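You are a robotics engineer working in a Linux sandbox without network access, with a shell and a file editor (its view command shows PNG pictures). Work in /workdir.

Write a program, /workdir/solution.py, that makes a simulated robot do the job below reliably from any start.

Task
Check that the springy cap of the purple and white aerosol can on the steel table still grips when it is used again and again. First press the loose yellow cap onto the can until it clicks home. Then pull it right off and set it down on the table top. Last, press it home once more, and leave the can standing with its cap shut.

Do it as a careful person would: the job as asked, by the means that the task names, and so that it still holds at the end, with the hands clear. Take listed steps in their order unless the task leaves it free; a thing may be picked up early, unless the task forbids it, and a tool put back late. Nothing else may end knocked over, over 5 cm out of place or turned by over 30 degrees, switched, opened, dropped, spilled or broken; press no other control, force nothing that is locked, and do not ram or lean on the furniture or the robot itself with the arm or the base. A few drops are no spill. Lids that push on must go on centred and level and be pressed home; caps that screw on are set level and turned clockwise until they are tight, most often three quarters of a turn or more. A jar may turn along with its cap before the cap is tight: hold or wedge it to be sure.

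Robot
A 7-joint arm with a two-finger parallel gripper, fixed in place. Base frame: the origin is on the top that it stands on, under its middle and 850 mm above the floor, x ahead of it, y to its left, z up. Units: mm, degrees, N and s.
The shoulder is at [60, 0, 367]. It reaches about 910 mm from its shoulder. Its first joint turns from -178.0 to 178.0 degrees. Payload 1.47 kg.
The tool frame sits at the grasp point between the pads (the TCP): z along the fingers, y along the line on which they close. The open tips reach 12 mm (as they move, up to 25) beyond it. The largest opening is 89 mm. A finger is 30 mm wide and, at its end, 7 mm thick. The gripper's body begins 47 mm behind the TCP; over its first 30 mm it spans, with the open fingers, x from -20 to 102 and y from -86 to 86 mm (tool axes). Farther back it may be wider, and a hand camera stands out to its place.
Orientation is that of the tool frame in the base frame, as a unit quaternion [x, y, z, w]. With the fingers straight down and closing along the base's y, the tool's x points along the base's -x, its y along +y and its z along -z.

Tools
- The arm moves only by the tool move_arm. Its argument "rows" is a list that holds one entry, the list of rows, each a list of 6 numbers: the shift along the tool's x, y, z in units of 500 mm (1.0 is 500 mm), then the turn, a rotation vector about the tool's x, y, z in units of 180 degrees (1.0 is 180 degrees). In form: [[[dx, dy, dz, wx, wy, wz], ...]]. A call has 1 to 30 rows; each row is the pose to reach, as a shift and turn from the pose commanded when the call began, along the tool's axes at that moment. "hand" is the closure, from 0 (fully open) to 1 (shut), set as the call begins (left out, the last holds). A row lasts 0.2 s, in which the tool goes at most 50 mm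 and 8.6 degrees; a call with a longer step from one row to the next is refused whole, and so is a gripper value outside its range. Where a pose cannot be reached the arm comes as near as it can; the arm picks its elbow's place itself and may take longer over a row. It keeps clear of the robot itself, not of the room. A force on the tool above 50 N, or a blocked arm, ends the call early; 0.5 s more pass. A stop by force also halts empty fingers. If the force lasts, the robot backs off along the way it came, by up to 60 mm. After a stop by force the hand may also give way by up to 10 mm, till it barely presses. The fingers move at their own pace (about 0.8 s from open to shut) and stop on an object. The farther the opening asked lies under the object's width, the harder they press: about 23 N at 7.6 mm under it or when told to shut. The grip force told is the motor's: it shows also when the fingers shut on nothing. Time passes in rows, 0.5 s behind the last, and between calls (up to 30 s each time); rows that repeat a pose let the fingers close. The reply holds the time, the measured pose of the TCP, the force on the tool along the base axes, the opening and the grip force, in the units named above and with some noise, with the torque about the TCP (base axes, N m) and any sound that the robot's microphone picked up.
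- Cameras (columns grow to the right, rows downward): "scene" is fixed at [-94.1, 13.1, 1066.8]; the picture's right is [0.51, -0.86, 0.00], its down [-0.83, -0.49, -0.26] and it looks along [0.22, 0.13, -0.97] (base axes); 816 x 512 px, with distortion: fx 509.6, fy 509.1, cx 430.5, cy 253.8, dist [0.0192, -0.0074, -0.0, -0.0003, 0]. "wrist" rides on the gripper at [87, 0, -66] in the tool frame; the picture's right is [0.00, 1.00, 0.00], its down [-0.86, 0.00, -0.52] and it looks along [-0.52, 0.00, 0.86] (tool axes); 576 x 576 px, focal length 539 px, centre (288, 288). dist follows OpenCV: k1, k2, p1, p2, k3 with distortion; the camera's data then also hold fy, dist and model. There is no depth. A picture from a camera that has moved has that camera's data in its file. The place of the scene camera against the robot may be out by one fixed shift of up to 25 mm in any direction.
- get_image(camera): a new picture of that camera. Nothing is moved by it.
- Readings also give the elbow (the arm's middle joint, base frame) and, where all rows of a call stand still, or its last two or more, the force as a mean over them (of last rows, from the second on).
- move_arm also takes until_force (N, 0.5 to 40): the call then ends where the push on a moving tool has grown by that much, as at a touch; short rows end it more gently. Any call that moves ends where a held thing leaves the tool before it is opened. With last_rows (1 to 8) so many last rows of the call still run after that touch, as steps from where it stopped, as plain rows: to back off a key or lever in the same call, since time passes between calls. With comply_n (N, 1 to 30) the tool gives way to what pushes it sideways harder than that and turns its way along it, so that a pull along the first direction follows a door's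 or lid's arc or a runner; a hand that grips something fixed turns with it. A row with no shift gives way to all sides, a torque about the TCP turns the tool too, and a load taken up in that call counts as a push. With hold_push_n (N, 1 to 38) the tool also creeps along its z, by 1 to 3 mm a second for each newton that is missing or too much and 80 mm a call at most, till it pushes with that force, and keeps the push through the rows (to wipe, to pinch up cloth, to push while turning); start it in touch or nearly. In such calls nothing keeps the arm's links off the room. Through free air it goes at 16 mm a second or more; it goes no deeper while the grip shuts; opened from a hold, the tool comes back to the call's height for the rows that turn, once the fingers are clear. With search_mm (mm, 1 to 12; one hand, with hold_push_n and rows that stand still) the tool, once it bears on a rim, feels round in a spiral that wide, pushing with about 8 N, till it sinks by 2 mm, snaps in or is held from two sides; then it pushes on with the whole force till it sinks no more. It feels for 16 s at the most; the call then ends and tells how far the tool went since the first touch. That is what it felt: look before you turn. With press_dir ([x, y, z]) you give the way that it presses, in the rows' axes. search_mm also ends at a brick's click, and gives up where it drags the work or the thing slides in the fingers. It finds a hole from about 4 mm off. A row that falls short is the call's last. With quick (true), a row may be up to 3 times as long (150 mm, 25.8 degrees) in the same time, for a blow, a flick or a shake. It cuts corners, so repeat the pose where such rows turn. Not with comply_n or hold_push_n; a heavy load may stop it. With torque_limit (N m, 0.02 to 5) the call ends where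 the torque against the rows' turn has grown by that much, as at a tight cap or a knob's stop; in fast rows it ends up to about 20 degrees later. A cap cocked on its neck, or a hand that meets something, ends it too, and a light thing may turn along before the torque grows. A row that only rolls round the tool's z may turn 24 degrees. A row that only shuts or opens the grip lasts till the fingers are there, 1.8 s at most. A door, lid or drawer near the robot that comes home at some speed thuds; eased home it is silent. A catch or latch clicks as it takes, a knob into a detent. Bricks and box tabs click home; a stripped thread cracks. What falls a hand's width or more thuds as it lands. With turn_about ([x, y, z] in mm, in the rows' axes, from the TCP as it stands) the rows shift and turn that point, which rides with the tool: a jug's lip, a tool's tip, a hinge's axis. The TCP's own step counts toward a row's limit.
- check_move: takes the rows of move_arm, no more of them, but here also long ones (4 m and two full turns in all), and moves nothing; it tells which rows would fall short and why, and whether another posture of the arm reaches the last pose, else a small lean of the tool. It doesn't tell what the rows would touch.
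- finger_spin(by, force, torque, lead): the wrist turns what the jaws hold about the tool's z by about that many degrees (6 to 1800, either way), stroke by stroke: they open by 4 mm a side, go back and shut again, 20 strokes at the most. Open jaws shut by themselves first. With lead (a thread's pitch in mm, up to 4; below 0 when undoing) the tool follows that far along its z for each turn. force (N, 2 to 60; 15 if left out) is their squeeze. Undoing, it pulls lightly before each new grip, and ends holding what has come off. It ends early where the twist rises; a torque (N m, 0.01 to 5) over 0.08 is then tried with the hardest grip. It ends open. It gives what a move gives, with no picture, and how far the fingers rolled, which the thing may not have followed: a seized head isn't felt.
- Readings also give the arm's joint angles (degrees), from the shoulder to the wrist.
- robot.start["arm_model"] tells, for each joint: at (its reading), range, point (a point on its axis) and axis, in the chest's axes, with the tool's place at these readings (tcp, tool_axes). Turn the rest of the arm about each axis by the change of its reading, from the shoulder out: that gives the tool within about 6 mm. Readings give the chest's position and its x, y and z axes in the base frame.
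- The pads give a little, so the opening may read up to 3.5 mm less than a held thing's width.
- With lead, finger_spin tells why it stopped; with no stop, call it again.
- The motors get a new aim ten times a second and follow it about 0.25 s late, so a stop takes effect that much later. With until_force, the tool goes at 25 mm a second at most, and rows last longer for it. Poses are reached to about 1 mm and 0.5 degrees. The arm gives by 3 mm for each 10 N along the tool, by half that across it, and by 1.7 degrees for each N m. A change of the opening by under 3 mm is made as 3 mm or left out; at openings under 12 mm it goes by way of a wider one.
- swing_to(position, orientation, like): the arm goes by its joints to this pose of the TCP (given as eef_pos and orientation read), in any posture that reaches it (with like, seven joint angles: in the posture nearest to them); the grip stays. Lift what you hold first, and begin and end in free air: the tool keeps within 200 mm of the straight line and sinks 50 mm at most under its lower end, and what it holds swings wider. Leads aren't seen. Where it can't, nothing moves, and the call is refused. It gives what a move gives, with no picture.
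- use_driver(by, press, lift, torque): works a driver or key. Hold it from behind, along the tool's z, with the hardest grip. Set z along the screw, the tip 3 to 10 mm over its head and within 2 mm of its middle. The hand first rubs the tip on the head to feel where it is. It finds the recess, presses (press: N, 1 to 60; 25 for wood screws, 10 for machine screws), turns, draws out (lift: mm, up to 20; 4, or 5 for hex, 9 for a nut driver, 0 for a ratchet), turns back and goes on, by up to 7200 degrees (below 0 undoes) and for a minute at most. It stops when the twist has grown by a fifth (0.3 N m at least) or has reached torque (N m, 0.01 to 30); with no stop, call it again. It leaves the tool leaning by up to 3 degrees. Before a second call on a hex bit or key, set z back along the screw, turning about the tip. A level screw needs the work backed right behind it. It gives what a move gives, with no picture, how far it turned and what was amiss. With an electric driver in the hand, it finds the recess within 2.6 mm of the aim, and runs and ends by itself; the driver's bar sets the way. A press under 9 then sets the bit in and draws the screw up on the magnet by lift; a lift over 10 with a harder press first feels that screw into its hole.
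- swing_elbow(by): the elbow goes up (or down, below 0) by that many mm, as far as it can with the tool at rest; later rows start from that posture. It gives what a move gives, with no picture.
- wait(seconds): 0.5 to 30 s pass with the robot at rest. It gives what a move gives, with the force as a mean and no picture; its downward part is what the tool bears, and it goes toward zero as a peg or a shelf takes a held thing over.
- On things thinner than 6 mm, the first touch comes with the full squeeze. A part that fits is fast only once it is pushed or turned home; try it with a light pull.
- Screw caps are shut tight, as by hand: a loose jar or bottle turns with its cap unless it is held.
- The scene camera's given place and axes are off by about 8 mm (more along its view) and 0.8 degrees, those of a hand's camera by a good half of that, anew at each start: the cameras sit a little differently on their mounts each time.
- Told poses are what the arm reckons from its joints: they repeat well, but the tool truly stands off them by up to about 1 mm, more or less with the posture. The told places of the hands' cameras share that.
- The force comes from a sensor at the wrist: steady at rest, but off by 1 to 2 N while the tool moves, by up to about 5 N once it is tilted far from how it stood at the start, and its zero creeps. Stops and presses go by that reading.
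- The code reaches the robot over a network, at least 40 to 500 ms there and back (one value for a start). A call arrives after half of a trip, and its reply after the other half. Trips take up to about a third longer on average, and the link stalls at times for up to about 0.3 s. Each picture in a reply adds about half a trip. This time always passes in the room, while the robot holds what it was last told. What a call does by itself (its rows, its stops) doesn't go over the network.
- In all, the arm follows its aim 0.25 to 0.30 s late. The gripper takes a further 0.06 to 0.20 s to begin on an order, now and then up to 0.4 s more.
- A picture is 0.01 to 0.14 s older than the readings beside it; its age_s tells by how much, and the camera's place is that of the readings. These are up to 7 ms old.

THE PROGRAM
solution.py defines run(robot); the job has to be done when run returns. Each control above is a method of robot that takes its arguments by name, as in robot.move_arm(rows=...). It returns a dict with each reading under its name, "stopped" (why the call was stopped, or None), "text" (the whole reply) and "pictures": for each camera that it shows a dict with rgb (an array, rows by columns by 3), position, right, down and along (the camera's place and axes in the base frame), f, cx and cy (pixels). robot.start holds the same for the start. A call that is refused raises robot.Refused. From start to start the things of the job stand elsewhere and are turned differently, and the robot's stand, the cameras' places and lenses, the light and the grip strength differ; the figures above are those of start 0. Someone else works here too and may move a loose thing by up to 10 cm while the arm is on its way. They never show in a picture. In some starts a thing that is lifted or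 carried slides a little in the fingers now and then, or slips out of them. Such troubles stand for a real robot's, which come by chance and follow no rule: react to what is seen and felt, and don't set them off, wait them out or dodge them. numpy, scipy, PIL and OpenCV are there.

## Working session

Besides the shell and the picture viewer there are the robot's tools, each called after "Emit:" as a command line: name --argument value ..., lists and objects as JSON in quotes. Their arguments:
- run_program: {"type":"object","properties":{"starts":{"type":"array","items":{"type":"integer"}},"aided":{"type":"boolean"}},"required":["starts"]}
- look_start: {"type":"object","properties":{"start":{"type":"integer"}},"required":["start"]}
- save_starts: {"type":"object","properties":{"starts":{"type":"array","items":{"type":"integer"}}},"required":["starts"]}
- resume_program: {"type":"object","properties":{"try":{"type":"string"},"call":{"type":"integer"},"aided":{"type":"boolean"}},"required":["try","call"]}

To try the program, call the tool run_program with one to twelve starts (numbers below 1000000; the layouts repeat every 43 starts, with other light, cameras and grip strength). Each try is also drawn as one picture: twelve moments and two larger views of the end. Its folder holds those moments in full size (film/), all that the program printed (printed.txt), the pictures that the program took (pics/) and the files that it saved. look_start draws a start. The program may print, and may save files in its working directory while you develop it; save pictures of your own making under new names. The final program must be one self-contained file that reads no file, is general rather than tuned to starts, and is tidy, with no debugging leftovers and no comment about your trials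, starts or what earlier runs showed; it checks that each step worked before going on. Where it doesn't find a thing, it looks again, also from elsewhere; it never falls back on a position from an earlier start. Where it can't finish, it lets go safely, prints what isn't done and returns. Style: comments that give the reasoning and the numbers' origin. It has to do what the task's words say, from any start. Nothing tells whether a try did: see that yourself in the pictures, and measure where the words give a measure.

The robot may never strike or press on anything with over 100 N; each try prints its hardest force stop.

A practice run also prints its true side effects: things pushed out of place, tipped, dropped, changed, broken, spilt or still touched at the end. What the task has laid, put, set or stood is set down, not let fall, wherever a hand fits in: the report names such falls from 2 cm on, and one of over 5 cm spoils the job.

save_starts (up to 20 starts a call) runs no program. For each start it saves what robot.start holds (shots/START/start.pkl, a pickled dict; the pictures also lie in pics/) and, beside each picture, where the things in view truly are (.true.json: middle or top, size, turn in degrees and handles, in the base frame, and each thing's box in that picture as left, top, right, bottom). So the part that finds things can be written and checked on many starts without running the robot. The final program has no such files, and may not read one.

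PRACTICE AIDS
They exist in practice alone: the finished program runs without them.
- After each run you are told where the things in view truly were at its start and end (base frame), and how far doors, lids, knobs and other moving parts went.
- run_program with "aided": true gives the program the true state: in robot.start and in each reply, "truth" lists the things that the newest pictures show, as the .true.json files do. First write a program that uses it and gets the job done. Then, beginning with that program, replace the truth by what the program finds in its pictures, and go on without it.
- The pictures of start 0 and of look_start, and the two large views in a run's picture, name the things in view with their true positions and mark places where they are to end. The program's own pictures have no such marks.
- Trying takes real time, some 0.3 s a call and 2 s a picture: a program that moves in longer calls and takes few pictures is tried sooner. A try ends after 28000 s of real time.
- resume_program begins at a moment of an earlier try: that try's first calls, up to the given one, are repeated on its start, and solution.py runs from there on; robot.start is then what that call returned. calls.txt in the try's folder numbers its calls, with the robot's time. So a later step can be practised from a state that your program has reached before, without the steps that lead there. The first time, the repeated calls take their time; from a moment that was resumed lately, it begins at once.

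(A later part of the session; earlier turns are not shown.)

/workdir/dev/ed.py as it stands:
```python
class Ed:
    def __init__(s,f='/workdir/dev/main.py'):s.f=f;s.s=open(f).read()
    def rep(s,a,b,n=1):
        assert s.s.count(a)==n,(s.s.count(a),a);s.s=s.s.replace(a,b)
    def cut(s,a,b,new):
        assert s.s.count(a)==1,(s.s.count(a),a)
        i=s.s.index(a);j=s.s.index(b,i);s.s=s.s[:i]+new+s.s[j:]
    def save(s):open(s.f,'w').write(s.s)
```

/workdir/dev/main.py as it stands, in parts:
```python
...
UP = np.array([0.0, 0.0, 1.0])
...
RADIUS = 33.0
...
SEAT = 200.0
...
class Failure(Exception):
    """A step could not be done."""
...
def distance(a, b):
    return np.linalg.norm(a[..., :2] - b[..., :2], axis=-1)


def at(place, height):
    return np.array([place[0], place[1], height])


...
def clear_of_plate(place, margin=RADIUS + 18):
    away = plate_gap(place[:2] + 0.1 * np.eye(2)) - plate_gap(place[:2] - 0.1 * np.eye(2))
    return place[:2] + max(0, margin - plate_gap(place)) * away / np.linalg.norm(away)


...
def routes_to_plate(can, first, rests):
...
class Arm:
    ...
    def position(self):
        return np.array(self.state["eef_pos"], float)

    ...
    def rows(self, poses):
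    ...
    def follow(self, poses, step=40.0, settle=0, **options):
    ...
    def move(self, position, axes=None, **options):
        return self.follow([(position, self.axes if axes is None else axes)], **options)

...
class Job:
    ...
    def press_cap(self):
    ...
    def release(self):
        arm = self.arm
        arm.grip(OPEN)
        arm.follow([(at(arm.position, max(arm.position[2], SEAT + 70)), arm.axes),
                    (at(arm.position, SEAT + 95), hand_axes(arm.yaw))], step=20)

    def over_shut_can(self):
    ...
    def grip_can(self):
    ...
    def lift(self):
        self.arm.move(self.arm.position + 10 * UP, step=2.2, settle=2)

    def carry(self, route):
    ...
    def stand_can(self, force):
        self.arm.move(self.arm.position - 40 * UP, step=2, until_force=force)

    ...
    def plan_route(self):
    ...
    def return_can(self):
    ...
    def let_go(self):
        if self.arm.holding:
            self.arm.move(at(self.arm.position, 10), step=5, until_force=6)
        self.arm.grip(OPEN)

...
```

Emit:
run_program --starts '[0,1,2,3,4,5,6,7,8,26,33,40]' --aided true

```text
start 0: the program ran to its end; ended at 189 s after 121 calls; force stops 0; side effects: none; picture: runs/077_start0/film.png
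truly, at the start (base frame, mm): aerosol can middle [201.0, 187.0, 115.0], turned -8.0 degrees; white hand towel middle [170.0, 393.0, 272.0], its own corners [[105.0, 456.0, 73.0], [242.0, 331.0, 75.0], [246.0, 331.0, 107.0], [112.0, 464.0, 107.0]], 5% lying open; lever of the door to the golf den middle [460.0, -42.0, 92.0], turned to -0.0 degrees (shut 0.0, open 40.0)
truly, at the end (base frame, mm): aerosol can middle [200.0, 184.0, 115.0], turned -8.0 degrees; lid middle [200.0, 184.0, 230.0], turned -155.0 degrees; white hand towel middle [170.0, 393.0, 272.0], its own corners [[105.0, 456.0, 73.0], [242.0, 331.0, 75.0], [246.0, 331.0, 107.0], [112.0, 464.0, 107.0]], 5% lying open; nail brush middle [177.0, 318.0, 15.0], turned -45.0 degrees; lever of the door to the golf den middle [460.0, -42.0, 92.0], turned to -0.0 degrees (shut 0.0, open 40.0)
truly, parts that move: lever of the door to the golf den turns from 0 (shut) to 40 (open) degrees: -0 at the start, -0 to -0 on the way, -0 at the end
Done

start 1: the program ran to its end; ended at 165 s after 104 calls; force stops 0; side effects: none; picture: runs/077_start1/film.png
truly, at the start (base frame, mm): aerosol can middle [36.0, -226.0, 115.0], turned 9.0 degrees; steel side table top [153.0, -87.0, 0.0], turned -135.0 degrees; white hand towel middle [393.0, -241.0, 272.0], its own corners [[456.0, -176.0, 73.0], [331.0, -313.0, 75.0], [331.0, -317.0, 107.0], [464.0, -183.0, 107.0]], 5% lying open; paper roll of the paper towel holder middle [393.0, -201.0, 826.0], turned to 0.0 degrees (shut 0.0, open 360.0); lid middle [269.0, -127.0, 30.0], turned -135.0 degrees
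truly, at the end (base frame, mm): aerosol can middle [36.0, -224.0, 115.0], turned 9.0 degrees; steel side table top [153.0, -87.0, 0.0], turned -135.0 degrees; lid middle [36.0, -224.0, 230.0], turned 116.0 degrees; white hand towel middle [393.0, -241.0, 272.0], its own corners [[456.0, -176.0, 73.0], [331.0, -313.0, 75.0], [331.0, -317.0, 107.0], [464.0, -183.0, 107.0]], 5% lying open; nail brush middle [318.0, -247.0, 15.0], turned -135.0 degrees; lever of the door to the golf den middle [-42.0, -531.0, 92.0], turned to -0.0 degrees (shut 0.0, open 40.0)
truly, parts that move: paper roll of the paper towel holder turns from 0 (shut) to 360 (open) degrees: 0 at the start, 0 to 0 on the way, 0 at the end; lever of the door to the golf den turns from 0 (shut) to 40 (open) degrees: -0 at the start, -0 to -0 on the way, -0 at the end
Done

start 2: the program ran to its end; ended at 135 s after 74 calls; force stops 0; side effects: none; picture: runs/077_start2/film.png
truly, at the start (base frame, mm): aerosol can middle [169.0, 177.0, 115.0], turned -68.0 degrees; lid middle [92.0, 304.0, 30.0], turned -45.0 degrees; lever of the door to the golf den middle [496.0, -7.0, 92.0], turned to -0.0 degrees (shut 0.0, open 40.0); nail brush middle [212.0, 354.0, 15.0], turned -45.0 degrees; white hand towel middle [205.0, 428.0, 272.0], its own corners [[141.0, 491.0, 73.0], [278.0, 367.0, 75.0], [281.0, 366.0, 107.0], [148.0, 499.0, 107.0]], 5% lying open
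truly, at the end (base frame, mm): aerosol can middle [169.0, 177.0, 115.0], turned -66.0 degrees; lid middle [169.0, 177.0, 231.0], turned -66.0 degrees; white hand towel middle [205.0, 428.0, 272.0], its own corners [[141.0, 491.0, 73.0], [278.0, 367.0, 75.0], [281.0, 366.0, 107.0], [148.0, 499.0, 107.0]], 5% lying open; nail brush middle [212.0, 354.0, 15.0], turned -45.0 degrees; lever of the door to the golf den middle [496.0, -7.0, 92.0], turned to -0.0 degrees (shut 0.0, open 40.0)
truly, parts that move: lever of the door to the golf den turns from 0 (shut) to 40 (open) degrees: -0 at the start, -0 to -0 on the way, -0 at the end
Done

start 3: the program ran to its end; ended at 224 s after 141 calls; force stops 0; side effects: none; picture: runs/077_start3/film.png
truly, at the start (base frame, mm): aerosol can middle [402.0, 220.0, 115.0], turned -66.0 degrees; white hand towel middle [240.0, 393.0, 272.0], its own corners [[176.0, 456.0, 73.0], [313.0, 332.0, 75.0], [317.0, 331.0, 107.0], [183.0, 464.0, 107.0]], 5% lying open; lid middle [127.0, 269.0, 30.0], turned -45.0 degrees; nail brush middle [247.0, 318.0, 15.0], turned -45.0 degrees
truly, at the end (base frame, mm): aerosol can middle [409.0, 213.0, 115.0], turned -71.0 degrees; lid middle [409.0, 213.0, 230.0], turned 87.0 degrees; white hand towel middle [240.0, 393.0, 272.0], its own corners [[176.0, 456.0, 73.0], [313.0, 332.0, 75.0], [317.0, 331.0, 107.0], [183.0, 464.0, 107.0]], 5% lying open; nail brush middle [247.0, 318.0, 15.0], turned -45.0 degrees; lever of the door to the golf den middle [531.0, -42.0, 92.0], turned to -0.0 degrees (shut 0.0, open 40.0)
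truly, parts that move: lever of the door to the golf den turns from 0 (shut) to 40 (open) degrees: -0 at the start, -0 to -0 on the way, -0 at the end
Done

start 4: the program ran to its end; ended at 207 s after 129 calls; force stops 0; side effects: none; picture: runs/077_start4/film.png
truly, at the start (base frame, mm): aerosol can middle [105.0, -238.0, 115.0], turned -33.0 degrees; steel side table top [153.0, -87.0, 0.0], turned -135.0 degrees; white hand towel middle [393.0, -241.0, 272.0], its own corners [[456.0, -176.0, 73.0], [331.0, -313.0, 75.0], [331.0, -317.0, 107.0], [464.0, -183.0, 107.0]], 5% lying open; lid middle [269.0, -127.0, 30.0], turned -135.0 degrees; nail brush middle [318.0, -247.0, 15.0], turned -135.0 degrees
truly, at the end (base frame, mm): aerosol can middle [103.0, -236.0, 115.0], turned -34.0 degrees; lid middle [103.0, -236.0, 230.0], turned -159.0 degrees; white hand towel middle [393.0, -241.0, 272.0], its own corners [[456.0, -176.0, 73.0], [331.0, -313.0, 75.0], [331.0, -317.0, 107.0], [464.0, -183.0, 107.0]], 5% lying open; nail brush middle [318.0, -247.0, 15.0], turned -135.0 degrees; lever of the door to the golf den middle [-42.0, -531.0, 92.0], turned to -0.0 degrees (shut 0.0, open 40.0)
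truly, parts that move: lever of the door to the golf den turns from 0 (shut) to 40 (open) degrees: -0 at the start, -0 to -0 on the way, -0 at the end
Done

start 5: the program ran to its end; ended at 194 s after 106 calls; force stops 0; side effects: none; picture: runs/077_start5/film.png
truly, at the start (base frame, mm): aerosol can middle [225.0, -128.0, 115.0], turned 177.0 degrees; steel side table top [170.0, 47.0, 0.0], turned -90.0 degrees; white hand towel middle [448.0, 107.0, 272.0], its own corners [[447.0, 198.0, 73.0], [456.0, 13.0, 75.0], [458.0, 10.0, 107.0], [457.0, 198.0, 107.0]], 5% lying open; lid middle [280.0, 100.0, 30.0], turned -90.0 degrees; paper roll of the paper towel holder middle [420.0, 135.0, 826.0], turned to 0.0 degrees (shut 0.0, open 360.0); nail brush middle [400.0, 50.0, 15.0], turned -90.0 degrees
truly, at the end (base frame, mm): aerosol can middle [225.0, -129.0, 115.0], turned -178.0 degrees; steel side table top [170.0, 47.0, 0.0], turned -90.0 degrees; lid middle [225.0, -129.0, 230.0], turned 142.0 degrees; white hand towel middle [448.0, 107.0, 272.0], its own corners [[447.0, 198.0, 73.0], [456.0, 13.0, 75.0], [458.0, 10.0, 107.0], [457.0, 198.0, 107.0]], 5% lying open; nail brush middle [400.0, 50.0, 15.0], turned -90.0 degrees; lever of the door to the golf den middle [345.0, -405.0, 92.0], turned to -0.0 degrees (shut 0.0, open 40.0)
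truly, parts that move: paper roll of the paper towel holder turns from 0 (shut) to 360 (open) degrees: 0 at the start, 0 to 0 on the way, 0 at the end; lever of the door to the golf den turns from 0 (shut) to 40 (open) degrees: -0 at the start, -0 to -0 on the way, -0 at the end
Done

start 6: the program ran to its end; ended at 154 s after 89 calls; force stops 0; side effects: none; picture: runs/077_start6/film.png
truly, at the start (base frame, mm): aerosol can middle [263.0, 233.0, 115.0], turned 166.0 degrees; white hand towel middle [170.0, 393.0, 272.0], its own corners [[105.0, 456.0, 73.0], [242.0, 331.0, 75.0], [246.0, 331.0, 107.0], [112.0, 464.0, 107.0]], 5% lying open; lid middle [56.0, 269.0, 30.0], turned -45.0 degrees; nail brush middle [177.0, 318.0, 15.0], turned -45.0 degrees
truly, at the end (base frame, mm): aerosol can middle [262.0, 234.0, 115.0], turned 166.0 degrees; lid middle [262.0, 234.0, 230.0], turned 100.0 degrees; white hand towel middle [170.0, 393.0, 272.0], its own corners [[105.0, 456.0, 73.0], [242.0, 331.0, 75.0], [246.0, 331.0, 107.0], [112.0, 464.0, 107.0]], 5% lying open; nail brush middle [177.0, 318.0, 15.0], turned -45.0 degrees; lever of the door to the golf den middle [460.0, -42.0, 92.0], turned to -0.0 degrees (shut 0.0, open 40.0)
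truly, parts that move: lever of the door to the golf den turns from 0 (shut) to 40 (open) degrees: -0 at the start, -0 to -0 on the way, -0 at the end
Done

start 7: the program ran to its end; ended at 304 s after 152 calls; force stops 0; side effects: none; picture: runs/077_start7/film.png
truly, at the start (base frame, mm): aerosol can middle [205.0, 142.0, 115.0], turned -130.0 degrees; white hand towel middle [204.0, 429.0, 272.0], its own corners [[139.0, 492.0, 73.0], [277.0, 369.0, 74.0], [281.0, 368.0, 106.0], [146.0, 500.0, 108.0]], 5% lying open; paper roll of the paper towel holder middle [166.0, 428.0, 826.0], turned to 0.0 degrees (shut 0.0, open 360.0); lid middle [92.0, 304.0, 30.0], turned -45.0 degrees; nail brush middle [212.0, 354.0, 15.0], turned -45.0 degrees
truly, at the end (base frame, mm): aerosol can middle [205.0, 138.0, 115.0], turned -130.0 degrees; lid middle [205.0, 138.0, 230.0], turned -57.0 degrees; white hand towel middle [204.0, 429.0, 272.0], its own corners [[139.0, 492.0, 73.0], [277.0, 369.0, 74.0], [281.0, 368.0, 106.0], [146.0, 500.0, 108.0]], 5% lying open; nail brush middle [212.0, 354.0, 15.0], turned -45.0 degrees
truly, parts that move: paper roll of the paper towel holder turns from 0 (shut) to 360 (open) degrees: 0 at the start, 0 to 0 on the way, 0 at the end; lever of the door to the golf den turns from 0 (shut) to 40 (open) degrees: -0 at the start, -0 to -0 on the way, -0 at the end
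Done

start 8: the program ran to its end; ended at 173 s after 94 calls; force stops 0; side effects: none; picture: runs/077_start8/film.png
truly, at the start (base frame, mm): aerosol can middle [42.0, -170.0, 115.0], turned -64.0 degrees; white hand towel middle [108.0, -448.0, 272.0], its own corners [[198.0, -447.0, 73.0], [13.0, -456.0, 75.0], [10.0, -458.0, 107.0], [198.0, -457.0, 107.0]], 5% lying open; lid middle [100.0, -280.0, 30.0], turned -180.0 degrees; nail brush middle [50.0, -400.0, 15.0], turned -180.0 degrees
truly, at the end (base frame, mm): aerosol can middle [41.0, -168.0, 115.0], turned -64.0 degrees; lid middle [41.0, -168.0, 230.0], turned 108.0 degrees; white hand towel middle [108.0, -448.0, 272.0], its own corners [[198.0, -447.0, 73.0], [13.0, -456.0, 75.0], [10.0, -458.0, 107.0], [198.0, -457.0, 107.0]], 5% lying open; nail brush middle [50.0, -400.0, 15.0], turned -180.0 degrees
Done

start 26: the program ran to its end; ended at 201 s after 140 calls; force stops 0; side effects: none; picture: runs/077_start26/film.png
truly, at the start (base frame, mm): aerosol can middle [348.0, 204.0, 115.0], turned -36.0 degrees; white hand towel middle [276.0, 357.0, 272.0], its own corners [[211.0, 421.0, 73.0], [348.0, 296.0, 75.0], [352.0, 295.0, 107.0], [218.0, 428.0, 107.0]], 5% lying open; lid middle [163.0, 233.0, 30.0], turned -45.0 degrees; nail brush middle [283.0, 283.0, 15.0], turned -45.0 degrees
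truly, at the end (base frame, mm): aerosol can middle [348.0, 203.0, 115.0], turned -38.0 degrees; lid middle [348.0, 203.0, 230.0], turned 136.0 degrees; white hand towel middle [276.0, 357.0, 272.0], its own corners [[211.0, 421.0, 73.0], [348.0, 297.0, 75.0], [352.0, 296.0, 106.0], [218.0, 428.0, 107.0]], 5% lying open; nail brush middle [283.0, 283.0, 15.0], turned -45.0 degrees; lever of the door to the golf den middle [566.0, -77.0, 92.0], turned to -0.0 degrees (shut 0.0, open 40.0)
truly, parts that move: lever of the door to the golf den turns from 0 (shut) to 40 (open) degrees: -0 at the start, -0 to -0 on the way, -0 at the end
Done

start 33: the program ran to its end; ended at 235 s after 138 calls; force stops 0; side effects: none; picture: runs/077_start33/film.png
truly, at the start (base frame, mm): aerosol can middle [341.0, 194.0, 115.0], turned 100.0 degrees; lever of the door to the golf den middle [531.0, -42.0, 92.0], turned to -0.0 degrees (shut 0.0, open 40.0); white hand towel middle [240.0, 393.0, 272.0], its own corners [[176.0, 456.0, 73.0], [313.0, 332.0, 75.0], [317.0, 331.0, 107.0], [183.0, 464.0, 107.0]], 5% lying open
truly, at the end (base frame, mm): aerosol can middle [341.0, 192.0, 115.0], turned 97.0 degrees; lid middle [341.0, 192.0, 230.0], turned 85.0 degrees; white hand towel middle [240.0, 393.0, 272.0], its own corners [[176.0, 456.0, 73.0], [313.0, 332.0, 75.0], [317.0, 331.0, 107.0], [183.0, 464.0, 107.0]], 5% lying open; nail brush middle [247.0, 318.0, 15.0], turned -45.0 degrees; lever of the door to the golf den middle [531.0, -42.0, 92.0], turned to -0.0 degrees (shut 0.0, open 40.0)
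truly, parts that move: lever of the door to the golf den turns from 0 (shut) to 40 (open) degrees: -0 at the start, -0 to -0 on the way, -0 at the end
Done

start 40: the program ran to its end; ended at 327 s after 204 calls; force stops 0; side effects: none; picture: runs/077_start40/film.png
truly, at the start (base frame, mm): aerosol can middle [344.0, -89.0, 115.0], turned -112.0 degrees; white hand towel middle [398.0, 107.0, 272.0], its own corners [[397.0, 198.0, 73.0], [406.0, 13.0, 75.0], [408.0, 10.0, 107.0], [407.0, 198.0, 107.0]], 5% lying open; lid middle [230.0, 100.0, 30.0], turned -90.0 degrees
truly, at the end (base frame, mm): aerosol can middle [343.0, -89.0, 115.0], turned -112.0 degrees; lid middle [343.0, -89.0, 230.0], turned -35.0 degrees; white hand towel middle [398.0, 108.0, 272.0], its own corners [[396.0, 199.0, 73.0], [406.0, 14.0, 75.0], [409.0, 11.0, 106.0], [407.0, 200.0, 108.0]], 5% lying open; nail brush middle [350.0, 50.0, 15.0], turned -90.0 degrees; lever of the door to the golf den middle [295.0, -405.0, 92.0], turned to -0.0 degrees (shut 0.0, open 40.0)
truly, parts that move: lever of the door to the golf den turns from 0 (shut) to 40 (open) degrees: -0 at the start, -0 to -0 on the way, -0 at the end
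Done
```

```bash
cd /workdir/dev; python3 brief.py 077; grep -H " route" ../runs/077*/log.txt | cut -c13-
```

```text
077_start0 t 189 pics 18 1:F 21:PRESS+ 51:pop@rub2 81:PRESS+ 88:pop@lift[167, 164, 243] 94:PRESS+ Done
077_start1 t 165 pics 22 1:F ^ ^ 9:F 12:F 15:F 35:PRESS+ 57:pop@rub3 87:PRESS+ Done
077_start2 t 135 pics 16 1:F 23:PRESS+ 31:pop@lift[165, 181, 243] 61:PRESS+ 70:pop@stand_can[167, 182, 236] Done
077_start26 t 201 pics 16 1:F 23:PRESS+ 69:pop@rub3 99:PRESS+ Done
077_start3 t 224 pics 17 1:F 5:F 24:PRESS+ 71:pop@rub4 90:LOST@press_cap/pick_cap/grasp_cap/grip 101:PRESS+ Done
077_start33 t 235 pics 15 1:F 21:PRESS+ 67:pop@rub3 97:PRESS+ Done
077_start4 t 207 pics 22 1:F ^ ^ 9:F 28:PRESS+ 56:pop@rub4 64:thud@lower_cap[264, -128, 187] 64:LOST@put_cap_on_table/set_down_cap/lower_cap 100:PRESS+ 121:F Done
077_start40 t 327 pics 30 1:F 4:F 17:thud@swing_to[291, -11, 320] 17:LOST@press_cap/go_over/swing_to 23:F 43:TIP 44:SHORT@press_cap/pick_cap/set_down_cap 46:F 66:PRESS+ 110:pop@rub2 131:LOST@press_cap/go_over/draw_in 154:PRESS+ Done
077_start5 t 194 pics 18 1:F 5:F 26:PRESS+ 59:pop@rub3 87:PRESS+ Done
077_start6 t 154 pics 16 1:F 21:PRESS+ 37:pop@carry[236, 203, 245] 69:PRESS+ Done
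077_start7 t 304 pics 25 1:F 23:PRESS+ 47:pop@rub4 55:thud@lower_cap[90, 308, 189] 55:LOST@put_cap_on_table/set_down_cap/lower_cap 60:F 80:TIP 96:TIP 134:PRESS+ Done
077_start8 t 173 pics 14 1:F 21:PRESS+ 45:pop@rub2 73:PRESS+ Done
start0/log.txt:     route [199.2 186.3] -76 -> [177.  166.6] 35
start1/log.txt:     route [  41.8 -228.2] 63 -> [  97.3 -169. ] 63
start2/log.txt:     route [166.2 181.1] -2 -> [177.  166.6] 35
start26/log.txt:     route [350.  201.5] -180 -> [177.  133.3] 41
start3/log.txt:     route [409.3 212.4] -174 -> [177.  133.3] 41
start33/log.txt:     route [338.9 188.9] -179 -> [177.  133.3] 41
start4/log.txt:     route [  99.5 -236.6] 130 -> [ 125. -169.] 69
start40/log.txt:     route [339.7 -87.9] 175 -> [ 177. -117.] -45
start5/log.txt:     route [ 226.7 -130.7] 2 -> [ 177. -117.] -45
start6/log.txt:     route [262.3 232.8] 180 -> [177.  166.6] 35
start7/log.txt:     route [210.  142.7] 3 -> [177.  149.9] 38
start8/log.txt:     route [  40.  -175.7] -1 -> [  28.1 -169. ] -64
```

```bash
cd /workdir/dev; cut -c1-200 ../runs/077_start2/log.txt | sed -n '/^2[3-9] /,/^34 /p' | grep -v "seated None" | head -20; echo ...; cut -c1-200 ../runs/077_start2/log.txt | sed -n '/^61 /,$p'; echo; cut -c1-200 ../runs/077_start0/log.txt | sed -n '/^81 /,/^103 /p' | grep -v "^   "
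```

```text
23 t42 press_cap [170.7 180.2 237.1] F [ 0.4 -0.3  1. ] w 64.4 g 24.8  stopped in row 16: the force on the tool changed by as much as w ['heard: snap']
24 t44 press_cap/release/grip [170.1 178.9 237.5] F [ 0.1 -0.   0.2] w 88.7 g 0.0   
25 t45 press_cap/release [170.2 178.8 294.6] F [ 0.1 -0.1  0.2] w 88.7 g 0.1   
26 pull_cap/grip_can/over_shut_can PIC wrist [('aer', [169.0, 177.0, 115.0], 0), ('lid', [169.0, 177.0, 230.0], 0)]
     can [165.8 181.6   0.5] [-0.1 -0.2] sup [0.  0.9 0.7 0.7 1.  1.  0.6 0.3]
     seated [165.3 180.1 197.6] [0.3 0.6] sup [0.7 0.8 1.  0.8]
     diff [-0.3 -0.8 -2.9]
27 t47 pull_cap/grip_can [165.9 181.1 290.6] F [-0.1 -0.5  0.3] w 88.7 g 0.0   
28 t50 pull_cap/grip_can [165.  180.7 232.7] F [0.  0.  0.1] w 88.7 g 0.1   
29 t52 pull_cap/grip_can/grip [166.2 181.1 234.1] F [ 1.6 -0.9  2.4] w 64.7 g 23.9   
     route [166.2 181.1] -2 -> [177.  166.6] 35
31 t54 pull_cap/lift [165.2 181.1 242.8] F [-0.2 -0.   0.2] w 64.7 g 23.8   ['heard: pop']
32 t57 pull_cap [165.3 180.8 305.1] F [ 0.   0.1 -0.1] w 64.4 g 15.6   
33 pull_cap/note PIC wrist [('aer', [171.0, 179.0, 115.0], 0), ('lid', [164.0, 179.0, 299.0], 0)]
     can [167.8 182.6  -0.5] [-0.  -0.2] sup [0.  0.7 0.8 0.6 0.9 0.9 0.7 1. ]
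34 t58 put_cap_on_table/set_down_cap/lower_cap/go_over/draw_in [150.2 155.2 319.6] F [0.1 0.  0.4] w 64.4 g 15.9 [ 56 -51   3 156   2  87  -1]  
...
61 t113 press_cap [172.2 180.5 237. ] F [-0.2 -0.1  0.4] w 64.4 g 24.9  stopped in row 16: the force on the tool changed by as much as w ['heard: snap']
62 t114 press_cap/release/grip [171.7 179.4 236.6] F [-0.1 -0.1  0.2] w 88.7 g 0.0   
63 t116 press_cap/release [171.5 179.7 295.8] F [-0.1  0.1  0.2] w 88.7 g 0.0   
64 return_can/grip_can/over_shut_can PIC wrist [('aer', [171.0, 179.0, 115.0], 0), ('lid', [171.0, 179.0, 230.0], 0)]
     can [167.4 182.3  -0.5] [ 0.1 -0.1] sup [0.  0.8 0.8 0.6 0.9 0.9 0.6 1. ]
     seated [167.4 181.5 197.6] [0.2 0.1] sup [0.4 1.  1.  1. ]
     diff [-0.3 -0.4 -1.8]
65 t118 return_can/grip_can [167.8 182.  289.6] F [ 0.1 -0.2  0.3] w 88.4 g 0.1   
66 t121 return_can/grip_can [167.4 181.5 233.1] F [0.  0.  0.3] w 88.7 g 0.1   
67 t123 return_can/grip_can/grip [167.7 181.5 233.6] F [ 0.9 -0.5  1.5] w 64.7 g 23.7   
68 t125 return_can/lift [167.5 181.7 241.2] F [ 0.2 -0.2 -4.7] w 64.4 g 23.7   
69 t126 return_can/carry [166.8 181.7 243.3] F [ 1.2  0.4 -4.9] w 64.4 g 23.5   
70 t129 return_can/stand_can [167.3 182.3 235.5] F [ 0.9 -0.4  0.5] w 64.4 g 24.1  stopped in row 10: the force on the tool changed by as much as w ['heard: pop']
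71 t132 return_can/release/grip [167.  182.1 235.4] F [ 0.  -0.2  0.3] w 88.7 g 0.1   
72 t133 return_can/release [166.2 180.7 293.5] F [-0.5  0.2  0.3] w 88.7 g 0.0   
73 over_shut_can PIC wrist [('aer', [169.0, 177.0, 115.0], 0), ('lid', [169.0, 177.0, 231.0], 0)]
     can [165.2 180.3  -0.6] [ 0.1 -0.1] sup [0.  0.9 0.7 0.6 1.  0.9 0.7 1. ]
     seated [165.  179.5 198.8] [0.2 0. ] sup [0.3 1.  1.  0.9]
     diff [-0.4 -0.4 -0.6]
Done
74 t135 draw_in [151.5 155.4 319.8] F [-0.3  0.   0.2] w 88.7 g 0.1   

81 t133 press_cap [168.5 167.1 231.7] F [ 0.5  0.  -0.2] w 65.7 g 22.5  stopped in row 16: the force on the tool changed by as much as w ['heard: snap']
82 t135 press_cap/release/grip [167.9 165.5 231.7] F [ 0.4  0.1 -0.2] w 88.3 g 0.2   
83 t137 press_cap/release [167.7 165.6 295.5] F [ 0.4  0.3 -0.1] w 88.3 g 0.1   
84 return_can/grip_can/over_shut_can PIC wrist [('aer', [168.0, 166.0, 115.0], 0), ('lid', [168.0, 166.0, 230.0], 0)]
85 t138 return_can/grip_can [167.1 164.  290.1] F [0.2 0.  0. ] w 88.3 g 0.0   
86 t142 return_can/grip_can [166.7 163.9 232.5] F [ 0.2  0.3 -0.1] w 88.3 g 0.1   
87 t144 return_can/grip_can/grip [166.9 164.1 232.8] F [1.2 0.3 0.7] w 65.7 g 23.2   
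88 t146 return_can/lift [166.8 164.1 242.6] F [ 0.4  0.2 -0.1] w 65.7 g 22.4   ['heard: pop']
90 t147 return_can/press_cap/go_over [165.4 178.  305.1] F [ 0.2  0.  -0.2] w 65.7 g 22.5 [ 63 -45   2 156  -4  80 -27]  
91 return_can/press_cap/line_up PIC wrist [('aer', [170.0, 163.0, 115.0], 0), ('lid', [166.0, 180.0, 302.0], 0)]
92 t150 return_can/press_cap/line_up [169.9 161.  251.5] F [ 0.3  0.1 -0.1] w 65.7 g 22.8   
93 return_can/press_cap/line_up PIC wrist [('aer', [170.0, 163.0, 115.0], 0), ('lid', [170.0, 163.0, 248.0], 0)]
94 t154 return_can/press_cap [170.3 162.6 232.3] F [ 0.3  0.4 -0.3] w 65.1 g 22.4  stopped in row 16: the force on the tool changed by as much as w ['heard: snap']
95 t156 return_can/press_cap/release/grip [170.  161.1 232.5] F [0.4 0.3 0. ] w 88.3 g 0.2   
96 t158 return_can/press_cap/release [168.9 160.4 295.2] F [0.1 0.3 0.2] w 88.3 g 0.1   
97 return_can/grip_can/over_shut_can PIC wrist [('aer', [170.0, 162.0, 115.0], 0), ('lid', [170.0, 162.0, 230.0], 0)]
98 t159 return_can/grip_can [169.1 160.4 289.8] F [0.2 0.4 0.1] w 88.3 g 0.0   
99 t163 return_can/grip_can [170.  160.  233.3] F [ 0.3  0.4 -0.3] w 88.3 g 0.1   
100 t165 return_can/grip_can/grip [170.  160.1 233.5] F [0.1 0.4 0.2] w 65.1 g 23.1   
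101 t167 return_can/lift [169.5 160.1 242.9] F [ 0.1  0.3 -5.2] w 65.1 g 22.8   
102 t168 return_can/carry [178.2 166.3 242.8] F [ 0.2  0.2 -5. ] w 65.1 g 22.8   
103 t169 return_can/carry [177.7 168.1 242.9] F [ 0.3  0.2 -5.3] w 65.1 g 22.6   
```

```bash
cd /workdir/dev; cat > e1.py <<'EOF'
from ed import Ed
e=Ed()
e.rep('''    def listen(self, reply):''','''    @property
    def cap_shut(self):
        return self.sounds.rfind("snap") > self.sounds.rfind("pop")

    def listen(self, reply):''')
e.rep('''self.robot.check_move(rows=self.rows(poses))["text"]''','''self.listen(self.robot.check_move(rows=self.rows(poses)))["text"]''')
e.rep('''arm.sounds, over = "", arm.position + at(way, 0)''','''over = arm.position + at(way, 0)''')
e.rep('''if "snap" in arm.sounds:''','''if arm.cap_shut:''')
e.rep('''and "pop" not in self.arm.sounds''','''and self.arm.cap_shut''')
e.rep('''        self.arm.move(self.arm.position + 10 * UP, step=2.2, settle=2)
''','''        arm = self.arm
        clear = at(clear_of_plate(arm.position, RADIUS + 10), arm.position[2])
        arm.follow([(clear + 2 * UP, arm.axes), (clear + 10 * UP, arm.axes)], step=2.2, settle=2)
''')
e.rep('''            if not self.route:
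                self.plan_route()
            arm.sounds = ""
            self.lift()
''','''            if not self.route:
                self.plan_route()
            self.lift()
''')
e.rep('''            if "pop" in arm.sounds:
                arm.move(at(arm.position, SEAT + 105)''','''            if arm.holding and arm.cap_shut:
                self.stand_can(17)
            if not arm.cap_shut:
                arm.move(at(arm.position, SEAT + 105)''')
e.rep('''                return
            if arm.holding:
                self.stand_can(17)
            self.release()
        raise Failure("the cap did not come off")''','''                return
            self.release()
        raise Failure("the cap did not come off")''')
e.rep("routes_to_plate(arm.position[:2], arm.bearing","routes_to_plate(clear_of_plate(arm.position, RADIUS + 10), arm.bearing")
e.cut('    def return_can(self):','    def let_go(self):','''    def return_can(self):
        arm, (home, bearing) = self.arm, self.route[0]
        for _ in range(8):
            if not arm.cap_shut:
                self.press_cap()
            self.over_shut_can()
            if arm.cap_shut and distance(self.can, home) < 25 and abs(self.can_bearing - bearing) < 15:
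                return
            self.grip_can()
            self.lift()
            self.carry(self.route[::-1])
            if arm.holding and arm.cap_shut:
                self.stand_can(17)
            if arm.cap_shut:
                self.release()
        raise Failure("the can is not back in its place with its cap shut")

''')
e.rep("        job.over_shut_can()\n","")
e.save()
EOF
python3 e1.py; grep -n "sounds" main.py; sed -n '/def press_cap/,/def let_go/p' main.py
```

```text
381:        self.sounds = ""
413:        return self.sounds.rfind("snap") > self.sounds.rfind("pop")
416:        self.sounds += reply.get("text", "").partition("heard")[2].partition("\n")[0]
    def press_cap(self):
        arm, failed = self.arm, []
        for _ in range(8):
            if not arm.holding:
                self.pick_cap()
            self.go_over_can(305, failed)
            way = self.line_up()
            if arm.holding:
                failed.append(arm.bearing)
            if way is not None:
                over = arm.position + at(way, 0)
                arm.follow([(over, arm.axes), (over + (way[2] - 12) * UP, arm.axes)], step=2, until_force=17,
                           hand=arm.closure(FIRM))
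                if arm.cap_shut:
                    self.release()
                    return
                arm.move(at(arm.position, TRAVEL), step=20, hand=arm.closure(LIGHT))
            elif arm.holding:
                self.set_down_cap()
            if not arm.holding and arm.opening < OPEN:
                self.release()
                if not self.note()[CAP]:
                    self.find(CAP)
        raise Failure("the cap did not click home")

    def release(self):
        arm = self.arm
        arm.grip(OPEN)
        arm.follow([(at(arm.position, max(arm.position[2], SEAT + 70)), arm.axes),
                    (at(arm.position, SEAT + 95), hand_axes(arm.yaw))], step=20)

    def over_shut_can(self):
        for _ in range(4):
            picture = self.arm.look()
            can = picture.standing_can(self.can)
            self.debug("can", can)
            cap = can and self.cap_on_can(picture, can)
            seat = can and can.foot + SEAT * can.axis
            if cap and np.linalg.norm(cap.foot - seat) < 9:
                self.can = can.foot[:2]
                if distance(seat, self.arm.position) < 30:
                    return seat
            else:
                self.find(CAN)
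            self.go_over_can(SEAT + 95)
        raise Failure("the can is not seen standing with its cap shut")

    # -- the can by its cap

    def bears_can(self):
        load = self.empty_force - self.arm.force[2]
        if abs(load - CAN_WEIGHT) < 1.2:
            self.empty_force -= 0.5 * (load - CAN_WEIGHT)
        return self.arm.holding and load > 0.6 * CAN_WEIGHT and self.arm.cap_shut

    def grip_can(self):
        arm = self.arm
        for _ in range(4):
            seat = self.over_shut_can()
            axes = hand_axes(arm.yaw)
            arm.move(at(seat, SEAT + 90), axes)
            if arm.move(at(seat, SEAT + GRIP), axes, until_force=8, settle=3):
                self.empty_force = arm.force[2]
                arm.grip(FIRM)
                if arm.holding:
                    return
            self.release()
        raise Failure("the capped can could not be gripped")

    def lift(self):
        arm = self.arm
        clear = at(clear_of_plate(arm.position, RADIUS + 10), arm.position[2])
        arm.follow([(clear + 2 * UP, arm.axes), (clear + 10 * UP, arm.axes)], step=2.2, settle=2)

    def carry(self, route):
        arm = self.arm
        height, twist = arm.position[2], arm.bearing - self.can_bearing
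        nearest = np.argmin([distance(place, arm.position) + abs(bearing - self.can_bearing) for place, bearing in route])
        for place, bearing in route[nearest:]:
            axes = hand_axes(polar(place)[0] + bearing + twist)
            if not self.bears_can() or not arm.move(at(place, height), axes, step=13):
                return False
            self.can, self.can_bearing = arm.position[:2], bearing
        return self.bears_can()

    def stand_can(self, force):
        self.arm.move(self.arm.position - 40 * UP, step=2, until_force=force)

    def rub(self):
        arm, inward = self.arm, -at(self.normal, 0)
        self.stand_can(4)
        start, axes = arm.position + 4 * UP, hand_axes(arm.yaw)
        arm.move(start, axes, step=2.2, settle=3)
        free = arm.force
        for depth in np.arange(5, 26, 2.5):
            low = start + depth * inward
            high = low + 13 * UP
            if not arm.follow([(low, axes), (high, axes)], step=2.8, settle=2) or not self.bears_can():
                return
            push = (free - arm.force) @ inward
            self.debug("push", "%.1f %.1f %.1f" % (depth, 0, push))
            if not arm.follow([(high - 6 * inward, axes), (low - 6 * inward, axes)], step=5) or not self.bears_can():
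                return
            if push > 5:
                break
        arm.move(start, axes, step=4)

    def pull_cap(self):
        arm = self.arm
        for _ in range(10):
            self.grip_can()
            if not self.route:
                self.plan_route()
            self.lift()
            if self.carry(self.route):
                self.rub()
            if arm.holding and arm.cap_shut:
                self.stand_can(17)
            if not arm.cap_shut:
                arm.move(at(arm.position, SEAT + 105), step=10, hand=arm.closure(LIGHT))
                if not self.note()[CAN]:
                    self.find(CAN)
                return
            self.release()
        raise Failure("the cap did not come off")

    def plan_route(self):
        arm = self.arm
        self.can_bearing = arm.bearing
        for route, normal in routes_to_plate(clear_of_plate(arm.position, RADIUS + 10), arm.bearing, self.rests):
            poses = [(at(place, SEAT + GRIP), hand_axes(polar(place)[0] + bearing)) for place, bearing in route[::-2]]
            if arm.reaches(poses[::-1] + [(poses[0][0] - at(15 * normal, 0), poses[0][1])]):
                self.route, self.normal = route, normal
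                self.debug("route", "%s %.0f -> %s %.0f" % (route[0] + route[-1]))
                return
        raise Failure("the can cannot be brought to the stand's edge")

    def return_can(self):
        arm, (home, bearing) = self.arm, self.route[0]
        for _ in range(8):
            if not arm.cap_shut:
                self.press_cap()
            self.over_shut_can()
            if arm.cap_shut and distance(self.can, home) < 25 and abs(self.can_bearing - bearing) < 15:
                return
            self.grip_can()
            self.lift()
            self.carry(self.route[::-1])
            if arm.holding and arm.cap_shut:
                self.stand_can(17)
            if arm.cap_shut:
                self.release()
        raise Failure("the can is not back in its place with its cap shut")

    def let_go(self):
```

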